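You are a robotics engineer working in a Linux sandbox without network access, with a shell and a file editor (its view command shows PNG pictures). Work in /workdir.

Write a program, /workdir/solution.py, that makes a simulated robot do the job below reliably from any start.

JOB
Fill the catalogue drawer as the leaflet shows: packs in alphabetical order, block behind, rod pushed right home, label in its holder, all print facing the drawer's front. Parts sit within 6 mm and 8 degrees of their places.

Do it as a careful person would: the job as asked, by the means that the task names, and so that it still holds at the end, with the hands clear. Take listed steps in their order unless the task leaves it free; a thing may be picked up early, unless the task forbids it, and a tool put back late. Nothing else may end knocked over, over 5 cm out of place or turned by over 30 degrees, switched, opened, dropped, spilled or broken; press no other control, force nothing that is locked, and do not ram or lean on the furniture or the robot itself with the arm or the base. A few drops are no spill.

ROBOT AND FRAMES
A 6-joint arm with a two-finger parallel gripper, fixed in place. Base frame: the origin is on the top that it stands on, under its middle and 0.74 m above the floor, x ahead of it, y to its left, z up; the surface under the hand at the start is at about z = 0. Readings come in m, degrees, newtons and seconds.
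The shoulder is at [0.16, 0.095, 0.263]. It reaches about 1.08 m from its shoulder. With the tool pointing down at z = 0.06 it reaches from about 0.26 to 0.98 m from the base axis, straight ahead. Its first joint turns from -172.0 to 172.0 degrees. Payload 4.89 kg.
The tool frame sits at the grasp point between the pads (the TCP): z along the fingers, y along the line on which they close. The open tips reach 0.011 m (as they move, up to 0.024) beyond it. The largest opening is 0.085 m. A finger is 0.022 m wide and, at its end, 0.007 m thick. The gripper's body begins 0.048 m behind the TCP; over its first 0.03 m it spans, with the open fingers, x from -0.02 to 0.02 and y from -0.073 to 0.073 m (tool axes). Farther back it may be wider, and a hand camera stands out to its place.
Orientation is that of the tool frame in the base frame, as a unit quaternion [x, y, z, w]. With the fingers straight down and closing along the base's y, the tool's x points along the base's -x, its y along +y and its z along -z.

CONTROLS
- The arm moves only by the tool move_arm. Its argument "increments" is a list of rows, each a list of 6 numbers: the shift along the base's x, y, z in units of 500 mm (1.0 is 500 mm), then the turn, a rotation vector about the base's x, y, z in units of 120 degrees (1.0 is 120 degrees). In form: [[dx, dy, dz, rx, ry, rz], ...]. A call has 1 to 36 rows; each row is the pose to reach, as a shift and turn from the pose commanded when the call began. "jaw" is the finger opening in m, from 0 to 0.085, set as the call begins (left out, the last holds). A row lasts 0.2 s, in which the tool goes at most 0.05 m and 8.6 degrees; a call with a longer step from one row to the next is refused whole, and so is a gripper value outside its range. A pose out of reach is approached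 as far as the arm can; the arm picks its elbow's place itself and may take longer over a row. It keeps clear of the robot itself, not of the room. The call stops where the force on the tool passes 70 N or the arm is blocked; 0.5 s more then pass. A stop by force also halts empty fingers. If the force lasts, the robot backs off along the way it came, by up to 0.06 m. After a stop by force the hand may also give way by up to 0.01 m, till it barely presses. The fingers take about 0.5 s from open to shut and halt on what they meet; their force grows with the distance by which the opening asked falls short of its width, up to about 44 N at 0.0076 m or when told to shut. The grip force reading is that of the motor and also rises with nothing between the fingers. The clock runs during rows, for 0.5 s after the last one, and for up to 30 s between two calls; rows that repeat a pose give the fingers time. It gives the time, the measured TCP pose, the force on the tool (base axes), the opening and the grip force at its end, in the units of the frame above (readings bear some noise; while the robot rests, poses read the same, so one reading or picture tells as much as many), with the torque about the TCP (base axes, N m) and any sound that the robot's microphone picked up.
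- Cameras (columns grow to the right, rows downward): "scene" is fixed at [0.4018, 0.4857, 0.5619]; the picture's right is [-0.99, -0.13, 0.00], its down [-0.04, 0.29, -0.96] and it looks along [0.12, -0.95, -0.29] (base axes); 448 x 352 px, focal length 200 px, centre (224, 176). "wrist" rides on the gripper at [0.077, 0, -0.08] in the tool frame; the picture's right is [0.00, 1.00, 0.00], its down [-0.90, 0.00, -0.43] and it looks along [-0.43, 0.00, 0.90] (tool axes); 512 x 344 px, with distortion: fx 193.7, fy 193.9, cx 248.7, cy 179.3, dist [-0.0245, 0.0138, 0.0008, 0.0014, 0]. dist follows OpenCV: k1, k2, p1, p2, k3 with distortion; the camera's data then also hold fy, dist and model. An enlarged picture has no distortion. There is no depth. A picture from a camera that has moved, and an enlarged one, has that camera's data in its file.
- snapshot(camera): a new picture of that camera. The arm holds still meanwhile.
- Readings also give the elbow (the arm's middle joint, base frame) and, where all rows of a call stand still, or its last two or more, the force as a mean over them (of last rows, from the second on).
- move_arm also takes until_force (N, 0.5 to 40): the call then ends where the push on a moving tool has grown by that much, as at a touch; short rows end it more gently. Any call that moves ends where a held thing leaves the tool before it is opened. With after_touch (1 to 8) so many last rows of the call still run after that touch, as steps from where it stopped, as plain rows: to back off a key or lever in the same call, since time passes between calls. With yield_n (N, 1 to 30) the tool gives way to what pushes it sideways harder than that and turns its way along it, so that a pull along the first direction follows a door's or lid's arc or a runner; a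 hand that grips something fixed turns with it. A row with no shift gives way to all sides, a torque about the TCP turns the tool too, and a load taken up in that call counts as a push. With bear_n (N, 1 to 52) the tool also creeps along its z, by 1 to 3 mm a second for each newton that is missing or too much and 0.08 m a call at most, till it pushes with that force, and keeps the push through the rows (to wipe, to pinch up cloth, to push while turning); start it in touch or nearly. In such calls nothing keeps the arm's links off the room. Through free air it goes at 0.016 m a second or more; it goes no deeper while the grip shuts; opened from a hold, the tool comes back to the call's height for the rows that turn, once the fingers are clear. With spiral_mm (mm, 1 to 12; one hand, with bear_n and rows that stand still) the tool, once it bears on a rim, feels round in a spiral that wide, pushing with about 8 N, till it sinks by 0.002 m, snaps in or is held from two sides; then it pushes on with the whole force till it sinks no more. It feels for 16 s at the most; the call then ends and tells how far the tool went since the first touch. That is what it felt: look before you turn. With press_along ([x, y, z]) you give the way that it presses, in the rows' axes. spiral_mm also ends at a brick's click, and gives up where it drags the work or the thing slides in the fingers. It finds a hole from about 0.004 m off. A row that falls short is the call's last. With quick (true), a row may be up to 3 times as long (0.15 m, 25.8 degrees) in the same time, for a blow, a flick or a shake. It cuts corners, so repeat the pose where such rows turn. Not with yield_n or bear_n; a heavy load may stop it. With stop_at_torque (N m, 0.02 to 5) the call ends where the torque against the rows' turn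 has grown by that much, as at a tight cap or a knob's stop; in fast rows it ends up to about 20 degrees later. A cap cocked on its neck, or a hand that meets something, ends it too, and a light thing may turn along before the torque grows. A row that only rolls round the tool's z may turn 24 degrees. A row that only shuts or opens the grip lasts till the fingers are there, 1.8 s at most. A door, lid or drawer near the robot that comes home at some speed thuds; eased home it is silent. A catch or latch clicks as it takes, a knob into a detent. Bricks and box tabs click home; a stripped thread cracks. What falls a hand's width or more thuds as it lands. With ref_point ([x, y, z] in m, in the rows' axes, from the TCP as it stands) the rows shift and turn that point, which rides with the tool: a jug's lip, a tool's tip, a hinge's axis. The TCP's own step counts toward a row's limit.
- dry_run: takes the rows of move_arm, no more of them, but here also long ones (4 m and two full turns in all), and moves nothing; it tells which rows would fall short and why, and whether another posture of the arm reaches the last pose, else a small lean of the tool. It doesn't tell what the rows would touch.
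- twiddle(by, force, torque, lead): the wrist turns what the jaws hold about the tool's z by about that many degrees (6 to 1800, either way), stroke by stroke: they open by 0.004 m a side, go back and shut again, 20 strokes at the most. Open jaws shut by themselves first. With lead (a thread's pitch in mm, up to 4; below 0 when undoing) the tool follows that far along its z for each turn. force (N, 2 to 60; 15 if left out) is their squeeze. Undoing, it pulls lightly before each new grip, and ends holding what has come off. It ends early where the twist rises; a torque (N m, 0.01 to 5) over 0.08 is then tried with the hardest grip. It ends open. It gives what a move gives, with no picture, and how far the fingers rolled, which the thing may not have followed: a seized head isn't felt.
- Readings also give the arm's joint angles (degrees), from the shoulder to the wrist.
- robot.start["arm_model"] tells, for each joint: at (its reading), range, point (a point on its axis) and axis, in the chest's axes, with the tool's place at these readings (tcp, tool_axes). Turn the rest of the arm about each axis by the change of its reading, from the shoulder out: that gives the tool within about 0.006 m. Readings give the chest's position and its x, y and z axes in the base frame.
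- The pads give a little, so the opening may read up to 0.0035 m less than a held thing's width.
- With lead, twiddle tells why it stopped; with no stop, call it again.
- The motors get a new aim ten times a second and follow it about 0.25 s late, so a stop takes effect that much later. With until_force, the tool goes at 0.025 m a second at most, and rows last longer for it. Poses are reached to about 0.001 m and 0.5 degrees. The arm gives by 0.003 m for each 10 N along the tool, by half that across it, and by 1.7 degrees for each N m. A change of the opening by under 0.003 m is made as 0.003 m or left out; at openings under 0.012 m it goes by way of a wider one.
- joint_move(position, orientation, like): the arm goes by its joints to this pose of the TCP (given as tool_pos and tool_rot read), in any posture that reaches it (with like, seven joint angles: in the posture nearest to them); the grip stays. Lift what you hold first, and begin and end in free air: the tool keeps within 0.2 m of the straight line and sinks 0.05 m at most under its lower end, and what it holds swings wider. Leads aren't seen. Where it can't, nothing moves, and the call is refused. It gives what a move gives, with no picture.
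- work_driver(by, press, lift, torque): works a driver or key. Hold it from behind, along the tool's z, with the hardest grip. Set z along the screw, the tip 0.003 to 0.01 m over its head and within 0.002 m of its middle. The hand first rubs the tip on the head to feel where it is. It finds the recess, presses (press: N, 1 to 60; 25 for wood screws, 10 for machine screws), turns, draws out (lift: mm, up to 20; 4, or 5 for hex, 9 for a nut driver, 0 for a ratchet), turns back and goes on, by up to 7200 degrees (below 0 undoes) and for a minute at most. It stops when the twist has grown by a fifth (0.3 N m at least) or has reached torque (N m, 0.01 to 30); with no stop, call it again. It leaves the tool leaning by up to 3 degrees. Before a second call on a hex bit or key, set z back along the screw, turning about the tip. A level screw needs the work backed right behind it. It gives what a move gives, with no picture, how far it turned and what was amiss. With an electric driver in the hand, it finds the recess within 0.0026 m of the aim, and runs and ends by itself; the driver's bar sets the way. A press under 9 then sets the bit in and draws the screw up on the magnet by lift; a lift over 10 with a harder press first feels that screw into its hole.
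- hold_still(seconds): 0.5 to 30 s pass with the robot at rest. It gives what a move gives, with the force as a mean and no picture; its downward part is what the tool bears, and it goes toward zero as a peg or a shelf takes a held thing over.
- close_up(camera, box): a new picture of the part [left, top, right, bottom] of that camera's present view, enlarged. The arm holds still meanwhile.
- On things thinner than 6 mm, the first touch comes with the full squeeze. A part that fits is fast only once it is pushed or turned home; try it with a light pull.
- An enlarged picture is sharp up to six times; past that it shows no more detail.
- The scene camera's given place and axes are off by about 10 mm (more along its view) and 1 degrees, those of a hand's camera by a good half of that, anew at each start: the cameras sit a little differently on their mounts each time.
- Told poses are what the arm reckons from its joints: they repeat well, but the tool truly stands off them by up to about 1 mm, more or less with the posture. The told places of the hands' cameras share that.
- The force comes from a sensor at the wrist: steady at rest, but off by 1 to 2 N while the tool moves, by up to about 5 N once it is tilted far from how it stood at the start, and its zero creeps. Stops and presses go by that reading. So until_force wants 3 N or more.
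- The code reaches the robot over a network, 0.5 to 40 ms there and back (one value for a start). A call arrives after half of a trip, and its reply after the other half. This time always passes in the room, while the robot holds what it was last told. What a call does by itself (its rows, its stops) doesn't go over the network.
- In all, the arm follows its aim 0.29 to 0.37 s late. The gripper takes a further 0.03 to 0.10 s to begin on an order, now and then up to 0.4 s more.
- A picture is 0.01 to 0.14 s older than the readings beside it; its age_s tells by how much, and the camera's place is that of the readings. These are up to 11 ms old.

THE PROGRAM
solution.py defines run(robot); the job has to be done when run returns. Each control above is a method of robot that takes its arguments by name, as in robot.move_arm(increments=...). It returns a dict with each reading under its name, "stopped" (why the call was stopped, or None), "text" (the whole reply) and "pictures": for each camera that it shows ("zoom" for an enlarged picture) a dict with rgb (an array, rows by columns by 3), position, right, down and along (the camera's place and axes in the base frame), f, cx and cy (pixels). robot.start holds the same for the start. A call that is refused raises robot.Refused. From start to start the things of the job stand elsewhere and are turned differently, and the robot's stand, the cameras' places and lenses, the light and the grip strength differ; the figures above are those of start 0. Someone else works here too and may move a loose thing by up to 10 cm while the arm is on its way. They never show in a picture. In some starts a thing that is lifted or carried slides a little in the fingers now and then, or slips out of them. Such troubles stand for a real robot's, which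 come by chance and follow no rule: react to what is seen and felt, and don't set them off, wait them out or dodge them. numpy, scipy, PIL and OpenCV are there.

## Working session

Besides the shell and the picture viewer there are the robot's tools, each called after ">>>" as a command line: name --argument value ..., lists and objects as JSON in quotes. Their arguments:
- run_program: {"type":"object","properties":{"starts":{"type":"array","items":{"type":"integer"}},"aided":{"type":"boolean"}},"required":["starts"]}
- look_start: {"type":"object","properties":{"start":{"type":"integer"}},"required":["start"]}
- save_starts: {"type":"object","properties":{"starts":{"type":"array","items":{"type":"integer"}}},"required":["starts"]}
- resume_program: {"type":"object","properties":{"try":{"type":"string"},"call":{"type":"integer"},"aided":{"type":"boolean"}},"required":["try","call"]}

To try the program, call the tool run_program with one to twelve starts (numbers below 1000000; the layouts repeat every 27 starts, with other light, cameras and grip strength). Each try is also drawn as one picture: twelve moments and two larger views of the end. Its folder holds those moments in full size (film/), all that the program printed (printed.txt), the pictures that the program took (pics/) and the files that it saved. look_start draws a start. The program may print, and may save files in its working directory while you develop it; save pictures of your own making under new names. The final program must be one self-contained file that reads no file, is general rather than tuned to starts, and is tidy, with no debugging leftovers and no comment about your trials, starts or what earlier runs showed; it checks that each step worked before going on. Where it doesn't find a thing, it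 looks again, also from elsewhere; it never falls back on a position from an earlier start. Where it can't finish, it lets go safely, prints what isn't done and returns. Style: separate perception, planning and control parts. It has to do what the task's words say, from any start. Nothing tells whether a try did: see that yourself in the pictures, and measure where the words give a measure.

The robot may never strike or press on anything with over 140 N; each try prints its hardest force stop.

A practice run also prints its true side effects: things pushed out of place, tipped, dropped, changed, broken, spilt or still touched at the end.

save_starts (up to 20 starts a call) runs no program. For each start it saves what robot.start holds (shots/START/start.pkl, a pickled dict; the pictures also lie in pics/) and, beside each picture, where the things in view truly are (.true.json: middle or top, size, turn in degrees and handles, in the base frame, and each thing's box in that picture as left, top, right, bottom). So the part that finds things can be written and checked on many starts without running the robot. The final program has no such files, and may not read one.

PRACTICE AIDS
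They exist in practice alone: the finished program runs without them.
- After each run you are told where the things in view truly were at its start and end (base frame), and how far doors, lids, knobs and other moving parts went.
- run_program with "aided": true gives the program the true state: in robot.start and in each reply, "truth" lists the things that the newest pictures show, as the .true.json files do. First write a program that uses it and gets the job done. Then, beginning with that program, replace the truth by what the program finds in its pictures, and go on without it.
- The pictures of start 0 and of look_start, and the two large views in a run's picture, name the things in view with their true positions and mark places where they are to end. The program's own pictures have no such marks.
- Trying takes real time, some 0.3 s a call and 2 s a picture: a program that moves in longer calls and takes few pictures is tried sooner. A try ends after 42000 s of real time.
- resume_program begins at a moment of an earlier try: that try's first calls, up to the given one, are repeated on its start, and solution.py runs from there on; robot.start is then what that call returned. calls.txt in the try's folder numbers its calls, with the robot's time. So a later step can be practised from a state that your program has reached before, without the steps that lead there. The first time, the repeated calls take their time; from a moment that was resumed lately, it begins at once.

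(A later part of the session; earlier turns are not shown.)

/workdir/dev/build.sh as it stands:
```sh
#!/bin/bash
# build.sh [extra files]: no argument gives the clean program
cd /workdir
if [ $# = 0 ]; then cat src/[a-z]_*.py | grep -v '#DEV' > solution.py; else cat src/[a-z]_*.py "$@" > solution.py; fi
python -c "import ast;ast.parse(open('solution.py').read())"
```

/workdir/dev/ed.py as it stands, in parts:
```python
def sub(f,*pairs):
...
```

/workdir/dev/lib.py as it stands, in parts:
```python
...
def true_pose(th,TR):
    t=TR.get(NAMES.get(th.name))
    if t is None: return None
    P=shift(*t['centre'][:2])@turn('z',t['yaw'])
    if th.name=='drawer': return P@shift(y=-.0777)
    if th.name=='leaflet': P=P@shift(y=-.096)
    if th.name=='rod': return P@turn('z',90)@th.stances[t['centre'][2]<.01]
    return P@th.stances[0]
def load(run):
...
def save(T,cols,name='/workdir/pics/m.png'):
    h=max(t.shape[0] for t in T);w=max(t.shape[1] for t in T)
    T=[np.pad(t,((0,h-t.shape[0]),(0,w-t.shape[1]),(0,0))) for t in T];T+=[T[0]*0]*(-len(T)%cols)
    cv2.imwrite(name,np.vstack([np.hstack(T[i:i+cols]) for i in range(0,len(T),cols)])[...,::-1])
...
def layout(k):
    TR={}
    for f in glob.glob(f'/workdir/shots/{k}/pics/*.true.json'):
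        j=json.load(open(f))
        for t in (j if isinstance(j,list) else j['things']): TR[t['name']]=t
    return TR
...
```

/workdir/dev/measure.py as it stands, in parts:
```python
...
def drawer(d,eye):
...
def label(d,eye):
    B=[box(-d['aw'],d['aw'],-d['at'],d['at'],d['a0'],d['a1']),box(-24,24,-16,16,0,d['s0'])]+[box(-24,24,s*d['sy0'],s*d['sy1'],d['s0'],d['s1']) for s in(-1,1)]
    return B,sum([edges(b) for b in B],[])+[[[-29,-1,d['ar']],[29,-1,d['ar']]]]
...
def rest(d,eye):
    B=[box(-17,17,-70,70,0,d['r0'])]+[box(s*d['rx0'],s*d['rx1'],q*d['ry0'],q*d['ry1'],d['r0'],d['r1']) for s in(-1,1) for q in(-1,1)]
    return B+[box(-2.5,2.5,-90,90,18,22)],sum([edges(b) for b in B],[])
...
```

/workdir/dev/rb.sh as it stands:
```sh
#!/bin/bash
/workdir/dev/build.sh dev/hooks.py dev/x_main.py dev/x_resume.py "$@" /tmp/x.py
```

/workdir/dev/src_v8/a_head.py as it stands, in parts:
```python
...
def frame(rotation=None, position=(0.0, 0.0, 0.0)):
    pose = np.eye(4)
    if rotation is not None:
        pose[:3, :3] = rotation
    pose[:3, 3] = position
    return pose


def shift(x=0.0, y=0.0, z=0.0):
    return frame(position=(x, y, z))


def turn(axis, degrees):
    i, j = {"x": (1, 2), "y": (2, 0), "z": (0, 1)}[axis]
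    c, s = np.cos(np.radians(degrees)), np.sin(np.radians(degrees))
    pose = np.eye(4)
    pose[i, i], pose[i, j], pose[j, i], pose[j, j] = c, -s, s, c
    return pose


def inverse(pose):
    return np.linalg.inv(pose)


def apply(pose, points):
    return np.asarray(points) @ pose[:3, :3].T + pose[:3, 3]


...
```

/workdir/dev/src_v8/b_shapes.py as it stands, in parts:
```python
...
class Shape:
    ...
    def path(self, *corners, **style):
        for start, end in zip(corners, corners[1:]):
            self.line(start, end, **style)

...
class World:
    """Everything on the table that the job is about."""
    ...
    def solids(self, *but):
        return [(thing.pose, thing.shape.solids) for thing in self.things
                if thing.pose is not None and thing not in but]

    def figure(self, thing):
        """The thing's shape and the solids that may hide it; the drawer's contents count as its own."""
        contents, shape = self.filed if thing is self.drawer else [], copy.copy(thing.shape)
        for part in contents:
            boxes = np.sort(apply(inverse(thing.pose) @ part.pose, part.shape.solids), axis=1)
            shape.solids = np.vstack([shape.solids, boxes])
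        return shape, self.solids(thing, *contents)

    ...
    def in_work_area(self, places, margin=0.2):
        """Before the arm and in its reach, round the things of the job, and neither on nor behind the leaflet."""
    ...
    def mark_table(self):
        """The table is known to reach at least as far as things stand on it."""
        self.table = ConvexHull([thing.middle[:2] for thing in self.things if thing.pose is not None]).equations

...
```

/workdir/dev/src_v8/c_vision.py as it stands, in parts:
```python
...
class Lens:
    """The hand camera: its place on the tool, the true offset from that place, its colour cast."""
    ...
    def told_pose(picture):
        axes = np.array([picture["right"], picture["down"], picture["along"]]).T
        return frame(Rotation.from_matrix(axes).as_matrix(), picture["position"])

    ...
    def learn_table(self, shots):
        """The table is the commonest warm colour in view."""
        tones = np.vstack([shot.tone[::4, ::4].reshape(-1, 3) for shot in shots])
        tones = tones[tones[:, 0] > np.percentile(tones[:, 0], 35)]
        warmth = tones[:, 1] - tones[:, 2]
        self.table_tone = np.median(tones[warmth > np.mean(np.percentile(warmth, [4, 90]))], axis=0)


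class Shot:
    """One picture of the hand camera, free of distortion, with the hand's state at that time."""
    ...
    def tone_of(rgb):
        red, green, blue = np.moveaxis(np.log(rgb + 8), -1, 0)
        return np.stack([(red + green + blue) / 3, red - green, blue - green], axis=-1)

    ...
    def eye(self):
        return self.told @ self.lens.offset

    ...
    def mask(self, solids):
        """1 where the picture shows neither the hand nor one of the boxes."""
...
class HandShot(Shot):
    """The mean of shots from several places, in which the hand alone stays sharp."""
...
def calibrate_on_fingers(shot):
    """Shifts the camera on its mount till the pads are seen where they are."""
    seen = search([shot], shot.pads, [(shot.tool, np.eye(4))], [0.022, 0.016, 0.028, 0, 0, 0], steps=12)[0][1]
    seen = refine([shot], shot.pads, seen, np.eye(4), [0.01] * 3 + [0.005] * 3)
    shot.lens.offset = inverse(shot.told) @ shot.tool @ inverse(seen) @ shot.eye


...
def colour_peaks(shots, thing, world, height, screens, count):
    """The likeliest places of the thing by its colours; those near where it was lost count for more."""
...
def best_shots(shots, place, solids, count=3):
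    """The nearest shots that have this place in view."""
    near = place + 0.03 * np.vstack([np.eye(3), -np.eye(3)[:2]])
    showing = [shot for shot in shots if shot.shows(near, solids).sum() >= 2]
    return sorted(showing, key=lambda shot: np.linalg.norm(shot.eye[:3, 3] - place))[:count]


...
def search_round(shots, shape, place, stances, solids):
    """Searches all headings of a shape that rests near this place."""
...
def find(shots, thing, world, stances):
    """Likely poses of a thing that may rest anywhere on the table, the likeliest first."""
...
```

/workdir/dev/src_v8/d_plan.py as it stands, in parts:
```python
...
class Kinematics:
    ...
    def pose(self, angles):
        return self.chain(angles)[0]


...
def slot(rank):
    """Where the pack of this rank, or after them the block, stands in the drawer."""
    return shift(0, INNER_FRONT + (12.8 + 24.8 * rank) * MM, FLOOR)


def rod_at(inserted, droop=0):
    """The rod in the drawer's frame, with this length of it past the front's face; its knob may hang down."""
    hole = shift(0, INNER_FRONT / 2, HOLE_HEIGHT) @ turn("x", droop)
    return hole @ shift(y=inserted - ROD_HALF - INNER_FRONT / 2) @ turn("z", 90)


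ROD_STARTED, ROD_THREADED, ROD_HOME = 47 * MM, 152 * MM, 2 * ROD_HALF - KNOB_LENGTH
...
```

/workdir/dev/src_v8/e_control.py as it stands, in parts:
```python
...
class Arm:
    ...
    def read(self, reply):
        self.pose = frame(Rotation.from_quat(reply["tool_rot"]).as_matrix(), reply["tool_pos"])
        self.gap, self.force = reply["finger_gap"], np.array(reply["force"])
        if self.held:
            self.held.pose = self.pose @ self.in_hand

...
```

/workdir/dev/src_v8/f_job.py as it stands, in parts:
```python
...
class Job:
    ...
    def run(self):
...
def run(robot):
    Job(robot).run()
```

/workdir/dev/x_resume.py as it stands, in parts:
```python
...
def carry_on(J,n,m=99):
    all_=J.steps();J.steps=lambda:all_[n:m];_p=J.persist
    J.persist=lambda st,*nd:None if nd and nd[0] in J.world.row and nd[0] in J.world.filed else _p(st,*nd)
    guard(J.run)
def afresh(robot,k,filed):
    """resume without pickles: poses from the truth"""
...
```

```bash
cd /workdir && sed -n 1,34p src/c_vision.py; sed -n 48,166p src/c_vision.py; sed -n 383,435p src/c_vision.py; sed -n 447,489p src/c_vision.py; grep -n -B8 -A8 "lost_at" src/e_control.py | sed -n 1,50p
```

```text
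# ============================================================================
# Perception
# ============================================================================

# Mean and spread of log brightness, log red/green and log blue/green, against the table's.
MATERIALS = {
    "table": ((-0.10, 0.00, 0.00), (0.30, 0.025, 0.04)),
    "grey": ((-0.40, -0.12, 0.22), (0.70, 0.035, 0.05)),
    "red": ((-0.55, 0.62, 0.06), (0.35, 0.14, 0.06)),
    "yellow": ((-0.15, 0.05, -0.68), (0.40, 0.04, 0.17)),
    "green": ((-0.35, -0.55, -0.23), (0.25, 0.12, 0.06)),
    "blue": ((-0.85, -0.37, 0.54), (0.40, 0.10, 0.11)),
    "purple": ((-0.38, 0.23, 0.66), (0.35, 0.07, 0.14)),
    "cards": ((0.27, -0.07, 0.06), (0.22, 0.02, 0.03)),
    "paper": ((0.28, -0.09, 0.13), (0.22, 0.025, 0.04)),
    "walnut": ((-0.95, 0.16, 0.03), (0.30, 0.08, 0.06)),
    "brass": ((-0.65, 0.18, -0.60), (0.55, 0.10, 0.25)),
    "front": ((-0.45, 0.25, -0.27), (0.22, 0.04, 0.07)),
    "oak": ((-0.12, 0.09, -0.10), (0.28, 0.03, 0.04)),
    "brown": ((-0.87, 0.18, -0.12), (0.33, 0.045, 0.075)),
}
MATERIAL_INDEX = {name: index for index, name in enumerate([*MATERIALS, "no brass", "pale"])}
DIRECTIONS = 12
NEAR_TIE = 0.015  # a difference in likeness that tells nothing

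# Ways to slip between the pads: the spans of a twist with z downward, search steps, and a bonus for the likely ones.
PART_SLIPS = (((0.003, 0.001, 0.0012, 0, 0.015, 0.008), 4, 0.06), ((0.002, 0.001, 0.009, 0, 0.012, 0.008), 8, 0.05),
              ((0.002, 0.001, 0.0045, 0.15, 0, 0), 6, 0), ((0.012, 0.001, 0.009, 0, 0.25, 0.008), 12, 0))
ROD_SLIPS = (((0.0015, 0.001, 0.0012, 0, 0.015, 0.008), 4, 0.14), ((0.0015, 0.001, 0.003, 0, 0.15, 0.008), 12, 0.07),
             ((0.012, 0.001, 0.001, 0, 0.15, 0.008), 12, 0))


class Lens:
    """The hand camera: its place on the tool, the true offset from that place, its colour cast."""

    def __init__(self, picture, tool):
        self.f, self.centre = picture["f"], np.array([picture["cx"], picture["cy"]])
        self.size = np.array(picture["rgb"].shape[1::-1])
        self.mounts = [inverse(tool) @ self.told_pose(picture)]
        self.offset = np.eye(4)
        self.table_tone = np.zeros(3)

    @staticmethod
    def told_pose(picture):
        axes = np.array([picture["right"], picture["down"], picture["along"]]).T
        return frame(Rotation.from_matrix(axes).as_matrix(), picture["position"])

    @property
    def mount(self):
        return from_twist(np.mean([to_twist(mount) for mount in self.mounts[-12:]], axis=0)) @ self.offset

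    def window(self, tool, points, border=0.012):
        """The part of the camera's view that holds these points, as a box for a close-up."""
        local = apply(inverse(tool @ self.mount), points)
        depth = np.maximum(local[:, 2:], 0.02)
        pixels = local[:, :2] / depth * self.f + self.centre
        low = np.clip((pixels - border * self.f / depth).min(0), 0, self.size)
        high = np.clip((pixels + border * self.f / depth).max(0), 0, self.size)
        half = self.size / 2 * np.clip(((high - low) / self.size).max(), 0.25, 1)
        middle = np.clip((low + high) / 2, half, self.size - half)
        return [int(round(value)) for value in np.r_[middle - half, middle + half]]

    def learn_table(self, shots):
        """The table is the commonest warm colour in view."""
        tones = np.vstack([shot.tone[::4, ::4].reshape(-1, 3) for shot in shots])
        tones = tones[tones[:, 0] > np.percentile(tones[:, 0], 35)]
        warmth = tones[:, 1] - tones[:, 2]
        self.table_tone = np.median(tones[warmth > np.mean(np.percentile(warmth, [4, 90]))], axis=0)


class Shot:
    """One picture of the hand camera, free of distortion, with the hand's state at that time."""

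    def __init__(self, picture, lens, tool, gap):
        self.lens, self.told, self.tool = lens, lens.told_pose(picture), tool
        self.hand = hand_shape(gap)
        self.f, self.centre = picture["f"], np.array([picture["cx"], picture["cy"]]) - 0.5
        rgb = np.asarray(picture["rgb"], np.float32)
        self.size = np.array(rgb.shape[1::-1])
        if picture.get("dist") is not None:
            given = np.array([[self.f, 0, self.centre[0]], [0, picture["fy"], self.centre[1]], [0, 0, 1]])
            square = given.copy()
            square[1, 1] = self.f
            maps = cv2.initUndistortRectifyMap(given, np.array(picture["dist"], float), None, square,
                                               tuple(self.size.tolist()), cv2.CV_32FC1)
            rgb = cv2.remap(rgb, *maps, cv2.INTER_CUBIC, borderMode=cv2.BORDER_REPLICATE).clip(0)
        self.rgb = cv2.GaussianBlur(rgb, (0, 0), 0.6)
        self.tone = self.tone_of(self.rgb)
        self._distances = self._beliefs = None

    @staticmethod
    def tone_of(rgb):
        red, green, blue = np.moveaxis(np.log(rgb + 8), -1, 0)
        return np.stack([(red + green + blue) / 3, red - green, blue - green], axis=-1)

    @property
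    def eye(self):
        return self.told @ self.lens.offset

    def project(self, points):
        local = apply(inverse(self.eye), points)
        return local[..., :2] / np.maximum(local[..., 2:], 1e-3) * self.f + self.centre

    def shows(self, points, solids=()):
        pixels = self.project(points)
        inside = np.all((pixels > 3) & (pixels < self.size - 4), axis=1)
        inside[inside] = ~hidden(points[inside], self.eye[:3, 3], [*solids, (self.tool, self.hand.solids)])
        return inside

    def mask(self, solids):
        """1 where the picture shows neither the hand nor one of the boxes."""
        free = np.ones(self.size[::-1], np.float32)
        for pose, boxes in [*solids, (self.tool, self.hand.solids)]:
            for box in boxes:
                corners = apply(pose, list(itertools.product(*box.T)))
                corners[:, 2] = corners[:, 2].clip(0)
                if apply(inverse(self.eye), corners)[:, 2].min() > 0.01:
                    cv2.fillConvexPoly(free, cv2.convexHull(np.int32(self.project(corners).round())), 0)
        return cv2.erode(free, np.ones((3, 3)))

    @property
    def distances(self):
        """For each edge direction, how many pixels away the nearest such edge is."""
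        if self._distances is None:
            tone = cv2.GaussianBlur(self.tone, (0, 0), 0.7) * np.float32([1, 1.6, 1.3])
            across, down = cv2.Scharr(tone, -1, 1, 0) / 32, cv2.Scharr(tone, -1, 0, 1) / 32
            xx, yy, xy = (across ** 2).sum(2), (down ** 2).sum(2), (across * down).sum(2)
            angle = 0.5 * np.arctan2(cv2.blur(2 * xy, (3, 3)), cv2.blur(xx - yy, (3, 3)))
            strength = np.sqrt(xx + yy)
            grain = cv2.medianBlur(np.clip(strength * 4000, 0, 255).astype(np.uint8), 31) / 4000
            strength = np.minimum(1000 * strength / np.clip(2 * grain, 0.012, 0.035), 30000)
            edges = cv2.Canny((strength * np.cos(angle)).astype(np.int16), (strength * np.sin(angle)).astype(np.int16),
                              1000, 1900, L2gradient=True) > 0
            turns = np.arange(DIRECTIONS) * np.pi / DIRECTIONS
            self._distances = np.array([
                cv2.distanceTransform(np.uint8(~(edges & (np.abs(np.sin(angle - a)) < 0.3))), cv2.DIST_L2, 3).clip(0, 1000)
                for a in turns], np.float16)
        return self._distances

    @property
    def beliefs(self):
        """For each material, how well each pixel's colour agrees with it, from 0 to 1."""
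        if self._beliefs is None:
            tone = self.tone - self.lens.table_tone.astype(np.float32)
            odds = np.array([(1 + (((tone - np.float32(mean)) / np.float32(spread)) ** 2).sum(2) / 6) ** -4.5
                             / np.float32(np.prod(spread)) for mean, spread in MATERIALS.values()])
            beliefs = np.sqrt(odds / odds.max(0))
            brass, cards, paper = (beliefs[MATERIAL_INDEX[name]] for name in ("brass", "cards", "paper"))
            self._beliefs = np.array([*beliefs, 1 - brass, np.maximum(cards, paper)], np.float16)
        return self._beliefs

def colour_votes(shots, thing, height, screens, falloff):
    """Places at this height, how strongly the shots show the thing's colours there, and how well they see them."""
    cell, corner, cells = 0.01, np.array([-0.3, -1.15]), (150, 230)
    plane = np.array([[cell, 0, corner[0]], [0, cell, corner[1]], [0, 0, height], [0, 0, 1]])
    places = np.dstack([*np.meshgrid(*map(np.arange, cells)), np.ones(cells[::-1])]) @ plane[:3].T
    votes = voters = 0
    for shot in shots:
        free = shot.mask(screens)
        layers = np.dstack([free] + [free * shot.beliefs[MATERIAL_INDEX[mark]] ** 2 for mark in thing.marks])
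        camera = np.array([[shot.f, 0, shot.centre[0]], [0, shot.f, shot.centre[1]], [0, 0, 1]])
        layers = cv2.warpPerspective(cv2.blur(layers, (5, 5)), camera @ inverse(shot.eye)[:3] @ plane, cells,
                                     flags=cv2.WARP_INVERSE_MAP | cv2.INTER_LINEAR)
        layers = cv2.GaussianBlur(layers, (0, 0), (0.01 + thing.shape.radius / 6) / cell)
        local = apply(inverse(shot.eye), places)
        say = layers[..., 0] * (local[..., 2] > 0) * (0.55 / np.linalg.norm(local, axis=2)) ** falloff
        votes += say * np.prod(layers[..., 1:] / (layers[..., :1] + 0.05), axis=2).clip(0) ** (0.5 / len(thing.marks))
        voters += say
    return places, votes, voters


def colour_peaks(shots, thing, world, height, screens, count):
    """The likeliest places of the thing by its colours; those near where it was lost count for more."""
    places, votes, voters = colour_votes(shots, thing, height, screens, 3)
    score = votes / (voters + 0.3) * world.in_work_area(places)
    if thing.lost_at is not None:
        score /= 1 + np.linalg.norm(places - thing.lost_at, axis=2) / 0.15
    peaks = []
    for _ in range(count):
        peaks.append(places.reshape(-1, 3)[score.argmax()])
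        score[np.linalg.norm(places - peaks[-1], axis=2) < 0.03 + 0.4 * thing.shape.radius] = -1
    return peaks


def colour_centre(shots, thing, world, near):
    """The point in space, not far from this one, where all the shots show the thing's colours."""
    layers = [colour_votes(shots, thing, height, (), 0)[:2] for height in np.arange(0, 0.125, 0.01)]
    places, votes = map(np.array, zip(*layers))
    votes *= world.in_work_area(places) & (np.linalg.norm((places - near)[..., :2], axis=-1) < 0.06)
    return places.reshape(-1, 3)[votes.argmax()]


def best_shots(shots, place, solids, count=3):
    """The nearest shots that have this place in view."""
    near = place + 0.03 * np.vstack([np.eye(3), -np.eye(3)[:2]])
    showing = [shot for shot in shots if shot.shows(near, solids).sum() >= 2]
    return sorted(showing, key=lambda shot: np.linalg.norm(shot.eye[:3, 3] - place))[:count]


def level_pivot(shape, pose):
    """A frame on the shape, at its middle, whose z points up when the shape has this pose."""
    return inverse(pose) @ shift(*apply(pose, shape.middle)) @ turn("z", bearing(pose[:3, 0]))


def search_askew(shots, shape, place, slants, solids):
    """The best poses of a shape near this place or on the table under it, at any of these slants and any heading."""
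    seeds, way = [], 0.012 + 0.35 * shape.radius
    for slant, heading in itertools.product(slants, range(0, 360, 30)):
        pose = turn("z", heading) @ slant @ frame(position=-shape.middle)
        resting = way / 2 - apply(pose, shape.points)[:, 2].min()
        for height in (resting, place[2])[:2 if place[2] > resting + way / 3 else 1]:
            seeds.append((shift(*place[:2], height) @ pose, level_pivot(shape, pose)))
    found = search(shots, shape, seeds, [way, way, way / 2, 0, 0, 0.26], solids, keep=30, steps=3, finest=way / 8)
    return fit_freely(shots, shape, fit_freely(shots, shape, [pose for _, pose, _ in found], solids), solids)


def fit_freely(shots, shape, poses, solids):
    """The best fits near these poses when the shape may lean and rise."""
    rolls = bool(shape.corners[-1, 2] > 0.01)
    spans = np.array([0.008, 0.008, 0.008, 0.16 * rolls, 0.16, 0.16])
    seeds = [(pose, frame(position=shape.middle)) for pose in poses]
    found = search(shots, shape, seeds, spans, solids, keep=8, steps=2)
    return [refine(shots, shape, pose, pivot, spans / 4 + 1e-5, solids) for _, pose, pivot in found[:4]]


def find(shots, thing, world, stances):
    """Likely poses of a thing that may rest anywhere on the table, the likeliest first."""
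    found, (shape, solids) = [], world.figure(thing)
    for peak in colour_peaks(shots, thing, world, apply(stances[0], shape.middle)[2], solids, max(10 - len(stances), 5)):
        showing = best_shots(shots, peak, solids)
        fits = search_round(showing, shape, peak, stances, solids) if showing else []
        found += [fit for fit in fits if not is_mistaken(showing, thing, fit[1], solids)]
    poses = []
    for _, pose, _ in sorted(found, key=lambda entry: entry[0] * (world.crowding(thing, entry[1]) - 2)):
        if world.is_plausible(thing, pose) and all(
                np.linalg.norm(apply(pose - other, thing.shape.middle)) > 0.04 for other in poses):
            poses.append(pose)
    return poses


def stripe_shows(shot, pose):
    """Whether the label shows the red stripe of its printed side where this pose has it."""
    if unit(apply(inverse(pose), shot.eye[:3, 3]))[1] > -0.12:
        return False
    grid = np.array([[(x, -1, z) for x in range(-24, 25, 3)] for z in np.arange(24, 33, 0.5)]) * MM
    redness = cv2.remap(shot.tone[..., 1], np.float32(shot.project(apply(pose, grid))), None, cv2.INTER_LINEAR)
    return np.median(redness.max(0)) - shot.lens.table_tone[1] > 0.35
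343-        place = colour_centre(shots, thing, self.world, place)
344-        log('askew at', place * 1000)  #DEV
345-        return self.adopt(thing, shots, search_askew(shots, shape, place, thing.slants, solids), enough + caution, MM)
346-
347-    def hunt(self, thing):
348-        """Looks for a thing that is gone: nearby, then all over the table. Returns whether it was found."""
349-        world = self.world
350-        unlike = [other for other in world.things if other is not world.leaflet and thing.marks[0] not in other.marks]
351:        if thing.lost_at is not None:
352:            self.look(thing, thing.lost_at, distance=0.35)
353-        self.wide = [self.shoot()]
354-        for offset, count, caution in ((None, 2, 0.1), (13, 3, 0.1), (0, 3, 0)):
355-            if offset is not None:
356-                self.sweep(offset)
357-            if self.seek(thing, thing.stances + thing.fallen):
358-                return True
359-            for place in colour_peaks(self.wide, thing, world, 0.05, world.solids(*unlike), count * bool(thing.slants)):
360-                with contextlib.suppress(Setback):
361-                    if self.study(thing, place, caution):
362-                        return True
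363-        return False
364-
365-    def locate(self, thing):
366-        """Finds the thing anew, and those that have moved with it or that it has struck."""
367-        if thing.pose is not None:
368:            thing.lost_at = thing.middle * (1, 1, 0)
369-            if self.is_there(thing) and self.verify(thing):
370-                return
371-        if thing is not self.world.drawer:
372-            thing.pose = None
373-        gone = [thing]
374:        for other in self.world.loose_near(thing.lost_at) if thing.lost_at is not None else ():
375-            if not self.is_there(other):
376-                other.lose()
377-                gone.insert(0 if other is thing.holder else len(gone), other)
378-        if thing not in [other for other in gone if self.hunt(other)]:
379-            raise Setback(f"the {thing.name} is not to be found", thing)
380-
381-    def check_hand(self):
382-        """Measures how the held thing sits between the pads. Returns whether it was recognised there."""
```

```bash
cd /workdir && cat runs/098_start416/pics/425_wrist.json; echo; cat runs/098_start416/pics/429_zoom.json; echo; cat dev/lib.py | head -60; sed -n 1,135p src/e_control.py | grep -n -i -B6 -A6 "slipped"; ls runs/098_start416/pics/*_wrist.png | wc -l
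```

```text
{"position": [0.3387, 0.2624, 0.3734], "right": [-0.5014, -0.8652, 0.0001], "down": [-0.8253, 0.4783, 0.3001], "along": [-0.2598, 0.1504, -0.9539], "f": 193.7, "cx": 248.7, "cy": 179.3, "fy": 193.9, "dist": [-0.0245, 0.0138, 0.0008, 0.0014, 0], "model": "radial", "age_s": 0.024}
{"position": [0.2126, 0.134, 0.2939], "right": [0.052, 0.971, -0.2332], "down": [0.7402, 0.1194, 0.6617], "along": [0.6703, -0.2071, -0.7126], "f": 768.3, "cx": 259.4, "cy": 417.7, "age_s": 0.024}
import pickle,glob,re,time,os,json
def source(parts):
    return ''.join(open(f).read() for f in sorted(glob.glob('/workdir/src/[%s]_*.py'%parts)))
src=source(os.environ.get('PARTS','abcd'))
if '#MAT#' in src: src=src.replace('#MAT#','\n'.join(f'"{m}":((0,0,0),(1,1,1)),' for m in 'table red yellow green blue purple cards paper walnut brass front oak brown kraft'.split()))
exec(src)
np.set_printoptions(precision=2,suppress=True,linewidth=200)
NAMES={'drawer':'oak catalogue drawer','block':'follower block','rod':'brass card rod','rod rest':'rod rest','label':'drawer label','label stand':'slotted label stand','leaflet':'catalogue leaflet',**{f'{c} pack':f'{c} card pack' for c in PACK_COLOURS}}
def true_pose(th,TR):
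    t=TR.get(NAMES.get(th.name))
    if t is None: return None
    P=shift(*t['centre'][:2])@turn('z',t['yaw'])
    if th.name=='drawer': return P@shift(y=-.0777)
    if th.name=='leaflet': P=P@shift(y=-.096)
    if th.name=='rod': return P@turn('z',90)@th.stances[t['centre'][2]<.01]
    return P@th.stances[0]
def load(run):
    d=pickle.load(open(run+'/data.pkl','rb'));TR={}
    for x in d:
        for t in x['truth']: TR[t['name']]=t
    lens=Lens(d[1]['pic'],d[1]['tool']);S=[]
    for x in d[1:]:
        s=Shot(x['pic'],lens,x['tool'],x['gap']);s.tag=x['tag'];S.append(s);lens.mounts.append(inverse(s.tool)@s.told)
    lens.learn_table([s for s in S if s.tag=='sweep'])
    return lens,S,TR
def tw(P): x=to_twist(P);return np.r_[x[:3]*1000,np.degrees(x[3:])]
def draw(shot,items,solids=(),k=1):
    im=cv2.resize(np.clip(shot.rgb,0,255).astype('u1'),None,fx=k,fy=k,interpolation=cv2.INTER_CUBIC)
    for shape,pose in items:
        if pose is None: continue
        a=Aspect(shot,shape,pose,solids)
        for u in (shot.project(apply(pose,a.points))+.5)*k-.5: cv2.circle(im,tuple(np.round(u*16).astype(int)),8,(0,255,0),-1,cv2.LINE_AA,4)
    return im
def save(T,cols,name='/workdir/pics/m.png'):
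    h=max(t.shape[0] for t in T);w=max(t.shape[1] for t in T)
    T=[np.pad(t,((0,h-t.shape[0]),(0,w-t.shape[1]),(0,0))) for t in T];T+=[T[0]*0]*(-len(T)%cols)
    cv2.imwrite(name,np.vstack([np.hstack(T[i:i+cols]) for i in range(0,len(T),cols)])[...,::-1])
RUNS=['/workdir/runs/007_start0']+[os.path.dirname(f) for f in sorted(glob.glob('/workdir/runs/009*/data.pkl'))]
def layout(k):
    TR={}
    for f in glob.glob(f'/workdir/shots/{k}/pics/*.true.json'):
        j=json.load(open(f))
        for t in (j if isinstance(j,list) else j['things']): TR[t['name']]=t
    return TR
def shot_of(f,late=None):
    d=pickle.load(open(f,'rb'));lens=Lens(pickle.load(open(sorted(glob.glob(os.path.dirname(f)+'/s*.pkl'))[0],'rb'))['pic'],d['tool'])
    e=pickle.load(open(late or sorted(glob.glob(os.path.dirname(f)+'/s*.pkl'))[-1],'rb'));lens.offset=e['offset'];lens.table_tone=e['tone']
    W=World()
    for t in W.things: t.pose=d['poses'].get(t.name)
    s=Shot(d['pic'],lens,d['tool'],d['gap']);s.d=d
    return s,W
def state(run,n,filed=0):
    s,W=shot_of(f'/workdir/runs/{run}/s{n:03d}.pkl');k=int(run.split('start')[1])%27
    W.filed=[*W.packs,W.block,W.rod,W.label][:filed];W.table=ConvexHull([np.array(t['centre'][:2]) for t in layout(k).values()]+[np.zeros(2)]).equations
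    return s,W,Planner(W,Kinematics(pickle.load(open(f'/workdir/shots/{k}/start.pkl','rb'))))
82-            last = leg[-1]
83-        for rows in calls:
84-            stopped = self.send(rows, **options)
85-            if self.held and self.gap < 0.45 * self.grip.width:
86-                lost, self.held = self.held, None
87-                lost.lose()
88:                raise Setback(f"the {lost.name} slipped out of the fingers", lost)
89-            if stopped:
90-                return stopped
91-        return None
92-
93-    def move(self, poses, speed=0.22, **options):
94-        """Along straight lines from pose to pose."""
205
```

```bash
cd /workdir && cat > dev/t_stray.py <<'E'
exec(open('/workdir/dev/lib.py').read())
from PIL import Image
def pic(run,n):
    f=glob.glob(f'/workdir/runs/{run}/pics/{n:03d}_[wz]*.png')[0];p=json.load(open(f[:-3]+'json'));p['rgb']=np.array(Image.open(f).convert('RGB'));return p
def setup(run):
    k=int(run.split('start')[1])%27
    st=pickle.load(open(f'/workdir/shots/{k}/start.pkl','rb'))
    tool0=frame(Rotation.from_quat(st['tool_rot']).as_matrix(),st['tool_pos'])
    mount=inverse(tool0)@Lens.told_pose(st['pictures']['wrist'])
    N=sorted(int(os.path.basename(f).split('_')[0]) for f in glob.glob(f'/workdir/runs/{run}/pics/*_wrist.png'))
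    p=pic(run,N[1]);lens=Lens(p,Lens.told_pose(p)@inverse(mount))
    def shot(n): p=pic(run,n);return Shot(p,lens,Lens.told_pose(p)@inverse(mount),0.085)
    wide=[shot(n) for n in N[:8] if n][:7];lens.learn_table(wide);calibrate_on_fingers(HandShot(wide))
    W=World();TR=layout(k)
    for t in W.things:
        if t is not W.plinth: t.pose=true_pose(t,TR)
    if W.leaflet.pose is None: W.leaflet.pose=find(wide,W.leaflet,W,W.leaflet.stances)[0]
    W.mark_table()
    return W,shot,N
if __name__=='__main__':
  W,shot,N=setup('098_start416')
  W.drawer.pose=shift(.252,.458)@turn('z',14)@shift(y=-.0777)
  for r,t in enumerate(W.row): t.pose=W.drawer.pose@slot(r)
  W.rod.pose=W.drawer.pose@rod_at(ROD_HOME);W.filed=[*W.row,W.rod]
  W.stand.pose=shift(.341,.056)@turn('z',-119);W.rest.pose=shift(.246,.147)@turn('z',-87);W.label.pose=None
  s=shot(425)
  ray=s.eye[:3,:3]@np.r_[(np.array([268.5,97])-s.centre)/s.f,1];P=s.eye[:3,3]+ray*(0.03-s.eye[2,3])/ray[2];print('label',P*1000)
E
python dev/t_stray.py; grep -n -A32 "def views" src/d_plan.py
```

```text
label [353.94 222.34  30.  ]
416:    def views(self, room, start, mount, target, screens, wanted=UP, distance=0.27, heading=None):
417-        """Tool poses from which the camera sees the target, those nearest to the wanted side first."""
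418-        options = []
419-        ways = [unit(wanted), UP] + [(turn("z", round_) @ turn("y", lean))[:3, 2]
420-                                     for lean in (15, 30, 45) for round_ in range(0, 360, 30)]
421-        for way, extra in itertools.product(ways, (0, 0.06, 0.14)):
422-            eye = target + way * (distance + extra)
423-            screened = hidden(target[None], eye, screens)[0]
424-            tipped = from_twist(np.r_[eye, unit(np.cross(UP, way)) * np.arccos(min(way[2], 1))])
425-            for spin in range(0, 360, 30):
426-                pose = tipped @ turn("z", spin) @ DOWN @ turn("y", 8) @ frame(position=-mount[:3, 3])
427-                cost = 6 * np.linalg.norm(way - ways[0]) + 10 * extra + 20 * screened
428-                cost += self.travel(start, pose) + (0 if heading is None else abs(wrap(spin - heading)) / 30)
429-                options.append((cost, pose))
430-        return (pose for _, pose in sorted(options, key=lambda option: option[0])
431-                if room.lowest(pose) > CRUISE and room.clearance(pose) > 0.02)
432-
433-    @contextlib.contextmanager
434-    def trying(self, tool):
435-        """A grasp at this tool pose counts as failed if the block ends in a setback."""
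436-        try:
437-            yield
438-        except Setback:
439-            self.failed_grasps.append(tool)
440-            raise
441-
442-    def failures(self, tool):
443-        return sum(np.all(np.less(apart(tool, failed), (0.015, 20))) for failed in self.failed_grasps)
444-
445-    def pick(self, thing, pose, grip):
446-        """The ways (empty, loaded) out from this grip on the thing at this pose, or None."""
447-        tool = pose @ grip.approach
448-        if self.kinematics.joints(tool) is None or self.failures(tool) > 1:
```

```bash
cd /workdir && cat > /tmp/t1.py <<'E'
__name__='x';exec(open('/workdir/dev/t_stray.py').read())
W,shot,N=setup('098_start416')
W.drawer.pose=shift(.252,.458)@turn('z',14)@shift(y=-.0777)
for r,t in enumerate(W.row): t.pose=W.drawer.pose@slot(r)
W.rod.pose=W.drawer.pose@rod_at(ROD_HOME);W.filed=[*W.row,W.rod]
W.stand.pose=shift(.341,.056)@turn('z',-119);W.rest.pose=shift(.246,.147)@turn('z',-87+90);W.label.pose=None
L=W.label;L.lost_at=np.array([.339,.262,0]);P=np.array([.354,.222,.02])
def stray(s):
    round_=s.tone_of(np.float32(cv2.medianBlur(np.uint8(s.rgb.clip(0,255)),21)))
    off=np.linalg.norm((s.tone-round_)/(0.25,0.06,0.08),axis=2)
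    on=np.linalg.norm((round_-s.lens.table_tone)[...,1:]/(0.06,0.09),axis=2)<1
    return (off-0.6).clip(0,1)*on
T=[]
for n in (425,478,481,484,534,538):
    s=shot(n);m=s.mask(W.solids());T+=[np.uint8(s.rgb.clip(0,255)),np.uint8(np.dstack([stray(s)*m,stray(s)*m,1-m])*255)]
save(T[:9],3,'/tmp/m.png')
for grp in ([425],[469,472,475,478,481,484],[534,538,541,544,547,550,553]):
    S=[shot(n) for n in grp];shape,solids=W.figure(L)
    print([ (p*1000).round()[:2] for p in colour_peaks(S,L,W,0.022,solids,5)])
    for p in colour_peaks(S,L,W,0.022,solids,5)+[P]:
        sh=best_shots(S,p,solids)
        if sh: f=search_round(sh,shape,p,L.stances+L.fallen,solids);print('  ',round(f[0][0],2),apply(f[0][1],shape.middle)*1000,f[0][1][2,:3])
E
python /tmp/t1.py
```

```text
[array([210., -30.]), array([210., -80.]), array([-110.,  310.]), array([-110.,  380.]), array([ 190., -120.])]
   0.32 [193.58 -48.94  16.  ] [0. 0. 1.]
   0.3 [193.58 -50.96  16.  ] [0. 0. 1.]
   0.45 [-123.89  288.53    1.  ] [0. 1. 0.]
   0.4 [-122.63  356.01    1.  ] [0. 1. 0.]
   0.24 [ 193.79 -114.95   16.  ] [ 0.  0. -1.]
   0.57 [356.82 222.17  16.  ] [0. 0. 1.]
[array([210., -50.]), array([ 210., -100.]), array([ 190., -140.]), array([ 150., -160.]), array([190., -10.])]
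   0.08 [236.52 -79.04  22.  ] [0. 0. 1.]
   0.13 [ 239.04 -112.63   22.  ] [0. 0. 1.]
   0.32 [ 172.32 -169.04   16.  ] [0. 0. 1.]
   0.32 [ 168.94 -170.1    16.  ] [0. 0. 1.]
   0.11 [162.22  15.25  22.  ] [0. 0. 1.]
   0.36 [354.92 225.45  16.  ] [0. 0. 1.]
[array([210., -50.]), array([ 210., -100.]), array([ 200., -150.]), array([-110.,  220.]), array([ 240., -180.])]
   0.04 [172.05 -39.83  16.  ] [0. 0. 1.]
   0.09 [ 206.22 -131.34    1.  ] [0. 1. 0.]
   0.29 [ 188.64 -158.84   16.  ] [0. 0. 1.]
   0.42 [-127.68  242.73    1.  ] [0. 1. 0.]
   0.34 [ 234.95 -195.15   22.  ] [0. 0. 1.]
   0.34 [354.46 223.72  16.  ] [ 0.  0. -1.]
```

View /tmp/m.png

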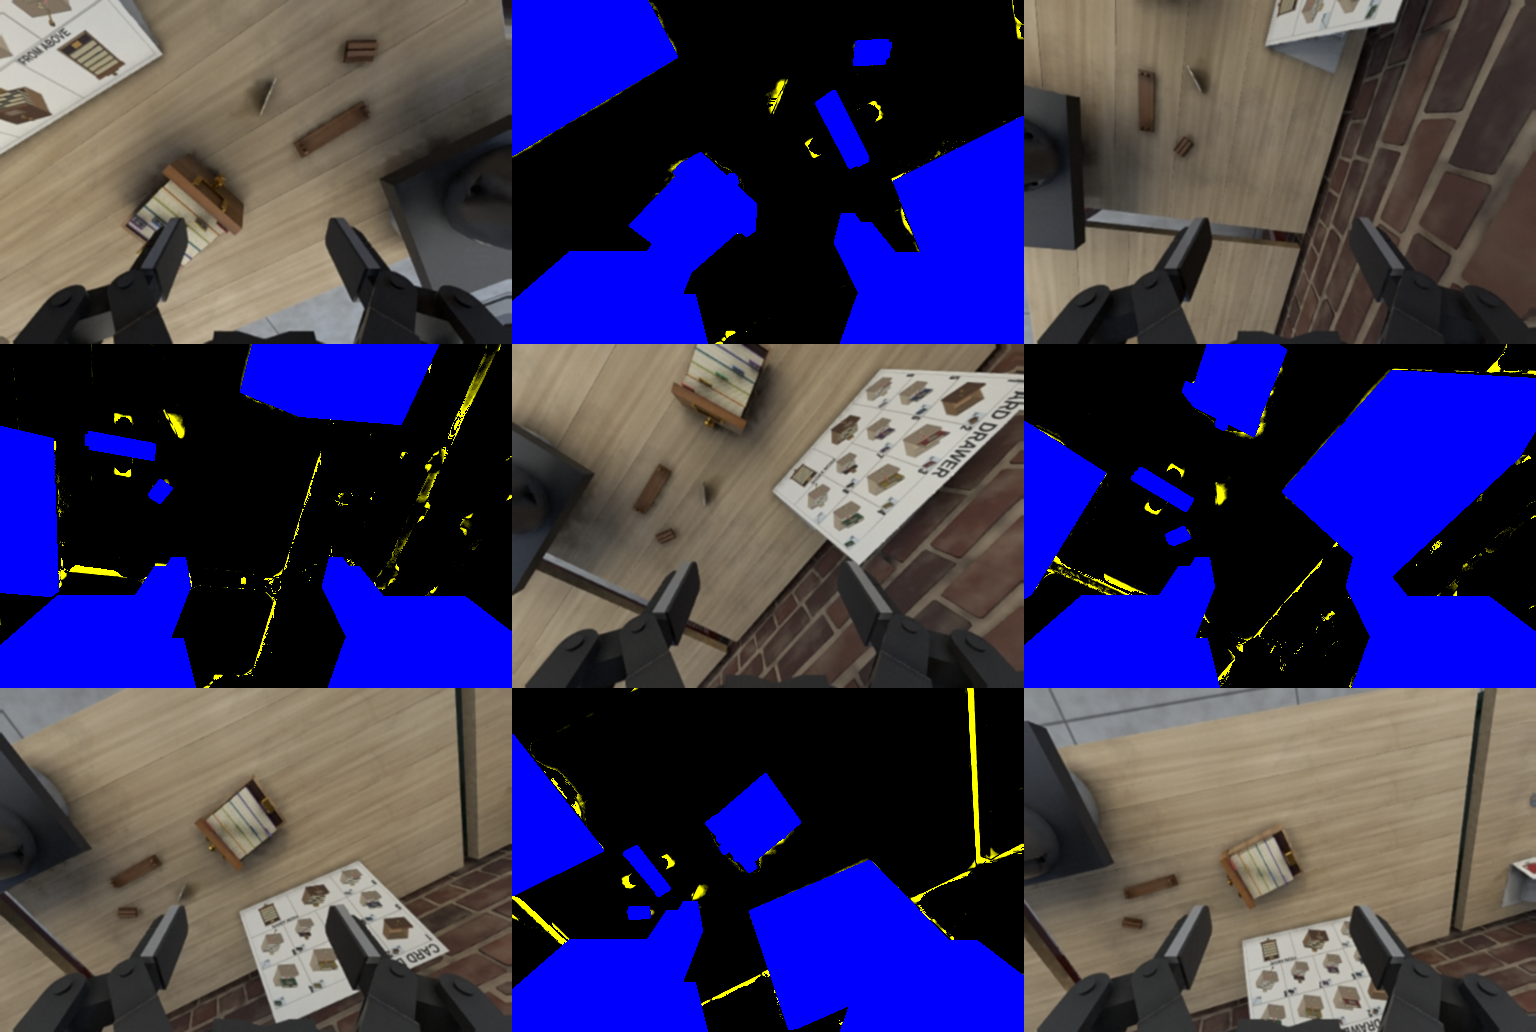

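```bash
cd /workdir && python - <<'E'
exec(open('/workdir/dev/ed.py').read())
sub('src/c_vision.py',
('"no brass", "pale"])}','"no brass", "pale", "stray"])}'),
('''            self._beliefs = np.array([*beliefs, 1 - brass, np.maximum(cards, paper)], np.float16)
        return self._beliefs
''','''            self._beliefs = np.array([*beliefs, 1 - brass, np.maximum(cards, paper), self.strays()], np.float16)
        return self._beliefs

    def strays(self):
        """How much each pixel stands out from bare table round it, from 0 to 1."""
        ground = self.tone_of(np.float32(cv2.medianBlur(np.uint8(self.rgb.clip(0, 255)), 21)))
        contrast = np.linalg.norm((self.tone - ground) / (0.25, 0.06, 0.08), axis=2)
        is_table = np.linalg.norm((ground - self.lens.table_tone)[..., 1:] / (0.06, 0.09), axis=2) < 1
        return (contrast - 0.6).clip(0, 1) * is_table
'''),
('''def colour_votes(shots, thing, height, screens, falloff):
    """Places at this height, how strongly the shots show the thing's colours there, and how well they see them."""''',
'''def colour_votes(shots, thing, marks, height, screens, falloff):
    """Places at this height, how strongly the shots show these marks of the thing there, and how well they see them."""'''),
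('''** 2 for mark in thing.marks])''','''** 2 for mark in marks])'''),
('''** (0.5 / len(thing.marks))''','''** (0.5 / len(marks))'''),
('''    """The likeliest places of the thing by its colours; those near where it was lost count for more."""
    places, votes, voters = colour_votes(shots, thing, height, screens, 3)
    score = votes / (voters + 0.3) * world.in_work_area(places)
    if thing.lost_at is not None:
        score /= 1 + np.linalg.norm(places - thing.lost_at, axis=2) / 0.15
    peaks = []
    for _ in range(count):
        peaks.append(places.reshape(-1, 3)[score.argmax()])
        score[np.linalg.norm(places - peaks[-1], axis=2) < 0.03 + 0.4 * thing.shape.radius] = -1
    return peaks
''','''    """The likeliest places of the thing by its colours; those near where it was lost count for more.

    A sheet on its edge shows no colour, so it is also looked for where anything stands out from the table.
    """
    peaks = []
    for marks, number in [(("stray",), 2)] * thing.shape.is_sheet + [(thing.marks, count)]:
        places, votes, voters = colour_votes(shots, thing, marks, height, screens, 3)
        score = votes / (voters + 0.3) * world.in_work_area(places)
        if thing.lost_at is not None:
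            score /= 1 + np.linalg.norm(places - thing.lost_at, axis=2) / 0.15
        for _ in range(number):
            peaks.append(places.reshape(-1, 3)[score.argmax()])
            score[np.linalg.norm(places - peaks[-1], axis=2) < 0.03 + 0.4 * thing.shape.radius] = -1
    return peaks
'''),
('colour_votes(shots, thing, height, (), 0)','colour_votes(shots, thing, thing.marks, height, (), 0)'))
E
grep -n "colour_votes\|MATERIAL_INDEX" src/*.py dev/hooks.py | cut -c1-160
sed -i 's/-87+90/-87/' /tmp/t1.py; cat >> /tmp/t1.py <<'E'
    print('find',[ (apply(p,shape.middle)*1000).round() for p in find(S,L,W,L.stances+L.fallen)])
E
python /tmp/t1.py; sed -n 372,400p runs/098_start416/calls.txt | tr '\n' ';'
python dev/mont.py /tmp/m.png 14 0 0.21 $(ls runs/098_start416/pics/*_zoom.png | sort -V | tail -154)
```

```text
src/c_vision.py:24:MATERIAL_INDEX = {name: index for index, name in enumerate([*MATERIALS, "no brass", "pale", "stray"])}
src/c_vision.py:163:            brass, cards, paper = (beliefs[MATERIAL_INDEX[name]] for name in ("brass", "cards", "paper"))
src/c_vision.py:203:        self.materials = np.array([MATERIAL_INDEX[name] for name in shape.materials], int)[seen]
src/c_vision.py:390:def colour_votes(shots, thing, marks, height, screens, falloff):
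src/c_vision.py:398:        layers = np.dstack([free] + [free * shot.beliefs[MATERIAL_INDEX[mark]] ** 2 for mark in marks])
src/c_vision.py:417:        places, votes, voters = colour_votes(shots, thing, marks, height, screens, 3)
src/c_vision.py:429:    layers = [colour_votes(shots, thing, thing.marks, height, (), 0)[:2] for height in np.arange(0, 0.125, 0.01)]
[array([360., 230.]), array([380., 190.]), array([210., -30.]), array([210., -80.]), array([-110.,  310.]), array([-110.,  380.]), array([ 190., -120.])]
   0.55 [357.06 222.47  16.  ] [0. 0. 1.]
   0.46 [364.55 211.7   16.  ] [0. 0. 1.]
   0.32 [193.58 -48.94  16.  ] [0. 0. 1.]
   0.3 [193.58 -50.96  16.  ] [0. 0. 1.]
   0.45 [-123.89  288.53    1.  ] [0. 1. 0.]
   0.4 [-122.63  356.01    1.  ] [0. 1. 0.]
   0.24 [ 193.79 -114.95   16.  ] [ 0.  0. -1.]
   0.57 [356.82 222.17  16.  ] [0. 0. 1.]
find [array([357., 222.,  16.]), array([194., -49.,  16.]), array([-109.,  289.,   16.]), array([ 194., -115.,   16.]), array([-110.,  377.,   16.])]
[array([360., 230.]), array([380., 190.]), array([210., -50.]), array([ 210., -100.]), array([ 190., -140.]), array([ 150., -160.]), array([190., -10.])]
   0.38 [356.43 223.56  16.  ] [0. 0. 1.]
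   0.28 [365.48 215.15  16.  ] [ 0.  0. -1.]
   0.08 [236.52 -79.04  22.  ] [0. 0. 1.]
   0.13 [ 239.04 -112.63   22.  ] [0. 0. 1.]
   0.32 [ 172.32 -169.04   16.  ] [0. 0. 1.]
   0.32 [ 168.94 -170.1    16.  ] [0. 0. 1.]
   0.11 [162.22  15.25  22.  ] [0. 0. 1.]
   0.36 [354.92 225.45  16.  ] [0. 0. 1.]
find [array([356., 224.,  16.]), array([ 169., -170.,   16.]), array([ 239., -114.,   16.]), array([158.,   1.,   1.]), array([220., -78.,   1.])]
[array([360., 230.]), array([340., 430.]), array([210., -50.]), array([ 210., -100.]), array([ 200., -150.]), array([-110.,  220.]), array([ 240., -180.])]
   0.34 [354.07 225.12  16.  ] [ 0.  0. -1.]
   0.3 [333.1  431.85  16.  ] [ 0.  0. -1.]
   0.04 [172.05 -39.83  16.  ] [0. 0. 1.]
   0.09 [ 206.22 -131.34    1.  ] [0. 1. 0.]
   0.29 [ 188.64 -158.84   16.  ] [0. 0. 1.]
   0.42 [-127.68  242.73    1.  ] [0. 1. 0.]
   0.34 [ 234.95 -195.15   22.  ] [0. 0. 1.]
   0.34 [354.46 223.72  16.  ] [ 0.  0. -1.]
find [array([354., 225.,  16.]), array([-113.,  241.,   16.]), array([ 189., -159.,   16.]), array([ 228., -174.,   16.]), array([333., 458.,  16.]), array([172., -40.,  16.])]
372 597.9 s dry_run;373 600.7 s move_arm;374 600.7 s dry_run;375 603.7 s move_arm;376 605.5 s move_arm;377 605.6 s dry_run;378 609.1 s move_arm;379 609.1 s close_up;380 609.4 s dry_run;381 613.0 s move_arm;382 613.1 s snapshot;383 615.1 s dry_run;384 619.5 s move_arm;385 624.0 s move_arm;386 624.0 s close_up;387 624.7 s dry_run;388 627.5 s move_arm;389 627.5 s close_up;390 628.3 s dry_run;391 633.5 s move_arm;392 633.5 s close_up;393 634.3 s dry_run;394 639.1 s move_arm;395 639.1 s close_up;396 639.9 s dry_run;397 641.9 s move_arm;398 641.9 s close_up;399 642.8 s dry_run;400 649.0 s move_arm;
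```

View /tmp/m.png

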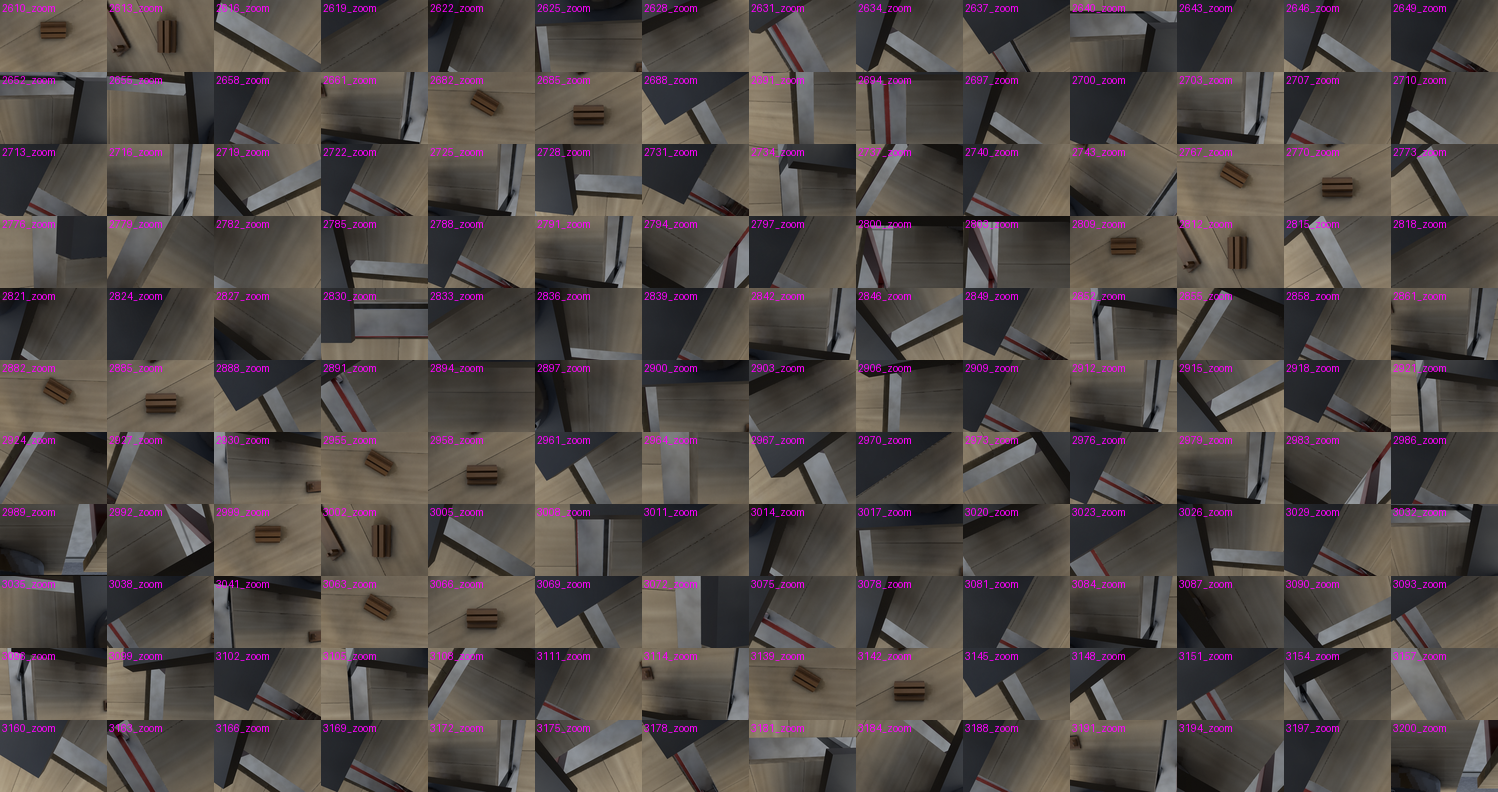

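```bash
cd /workdir && cat > /tmp/x.py <<'E'
def run(robot):
    J=afresh(robot,416,7);W=J.world
    W.rod.pose=W.drawer.pose@rod_at(ROD_HOME)
    W.label.pose=None;W.label.lost_at=np.array([.339,.262,0])
    J.drawer_home=shift(.25,.454)@turn('z',-15)@shift(y=-.0777)
    carry_on(J,13)
E
dev/rb.sh; cat dev/x_main.py | head -30
```

```text
_run=run
def guard(f):
    import traceback
    t0=time.time()
    try: f()
    except Exception as e: log(traceback.format_exc());print('CRASH',repr(e))
    log('END real',round(time.time()-t0),'cpu',round(time.process_time()),'MB',__import__('resource').getrusage(0).ru_maxrss//1024,rel(*[c+' pack' for c in PACK_COLOURS],'block','rod','label'))
def run(robot): guard(lambda:_run(Spy(robot)))
```

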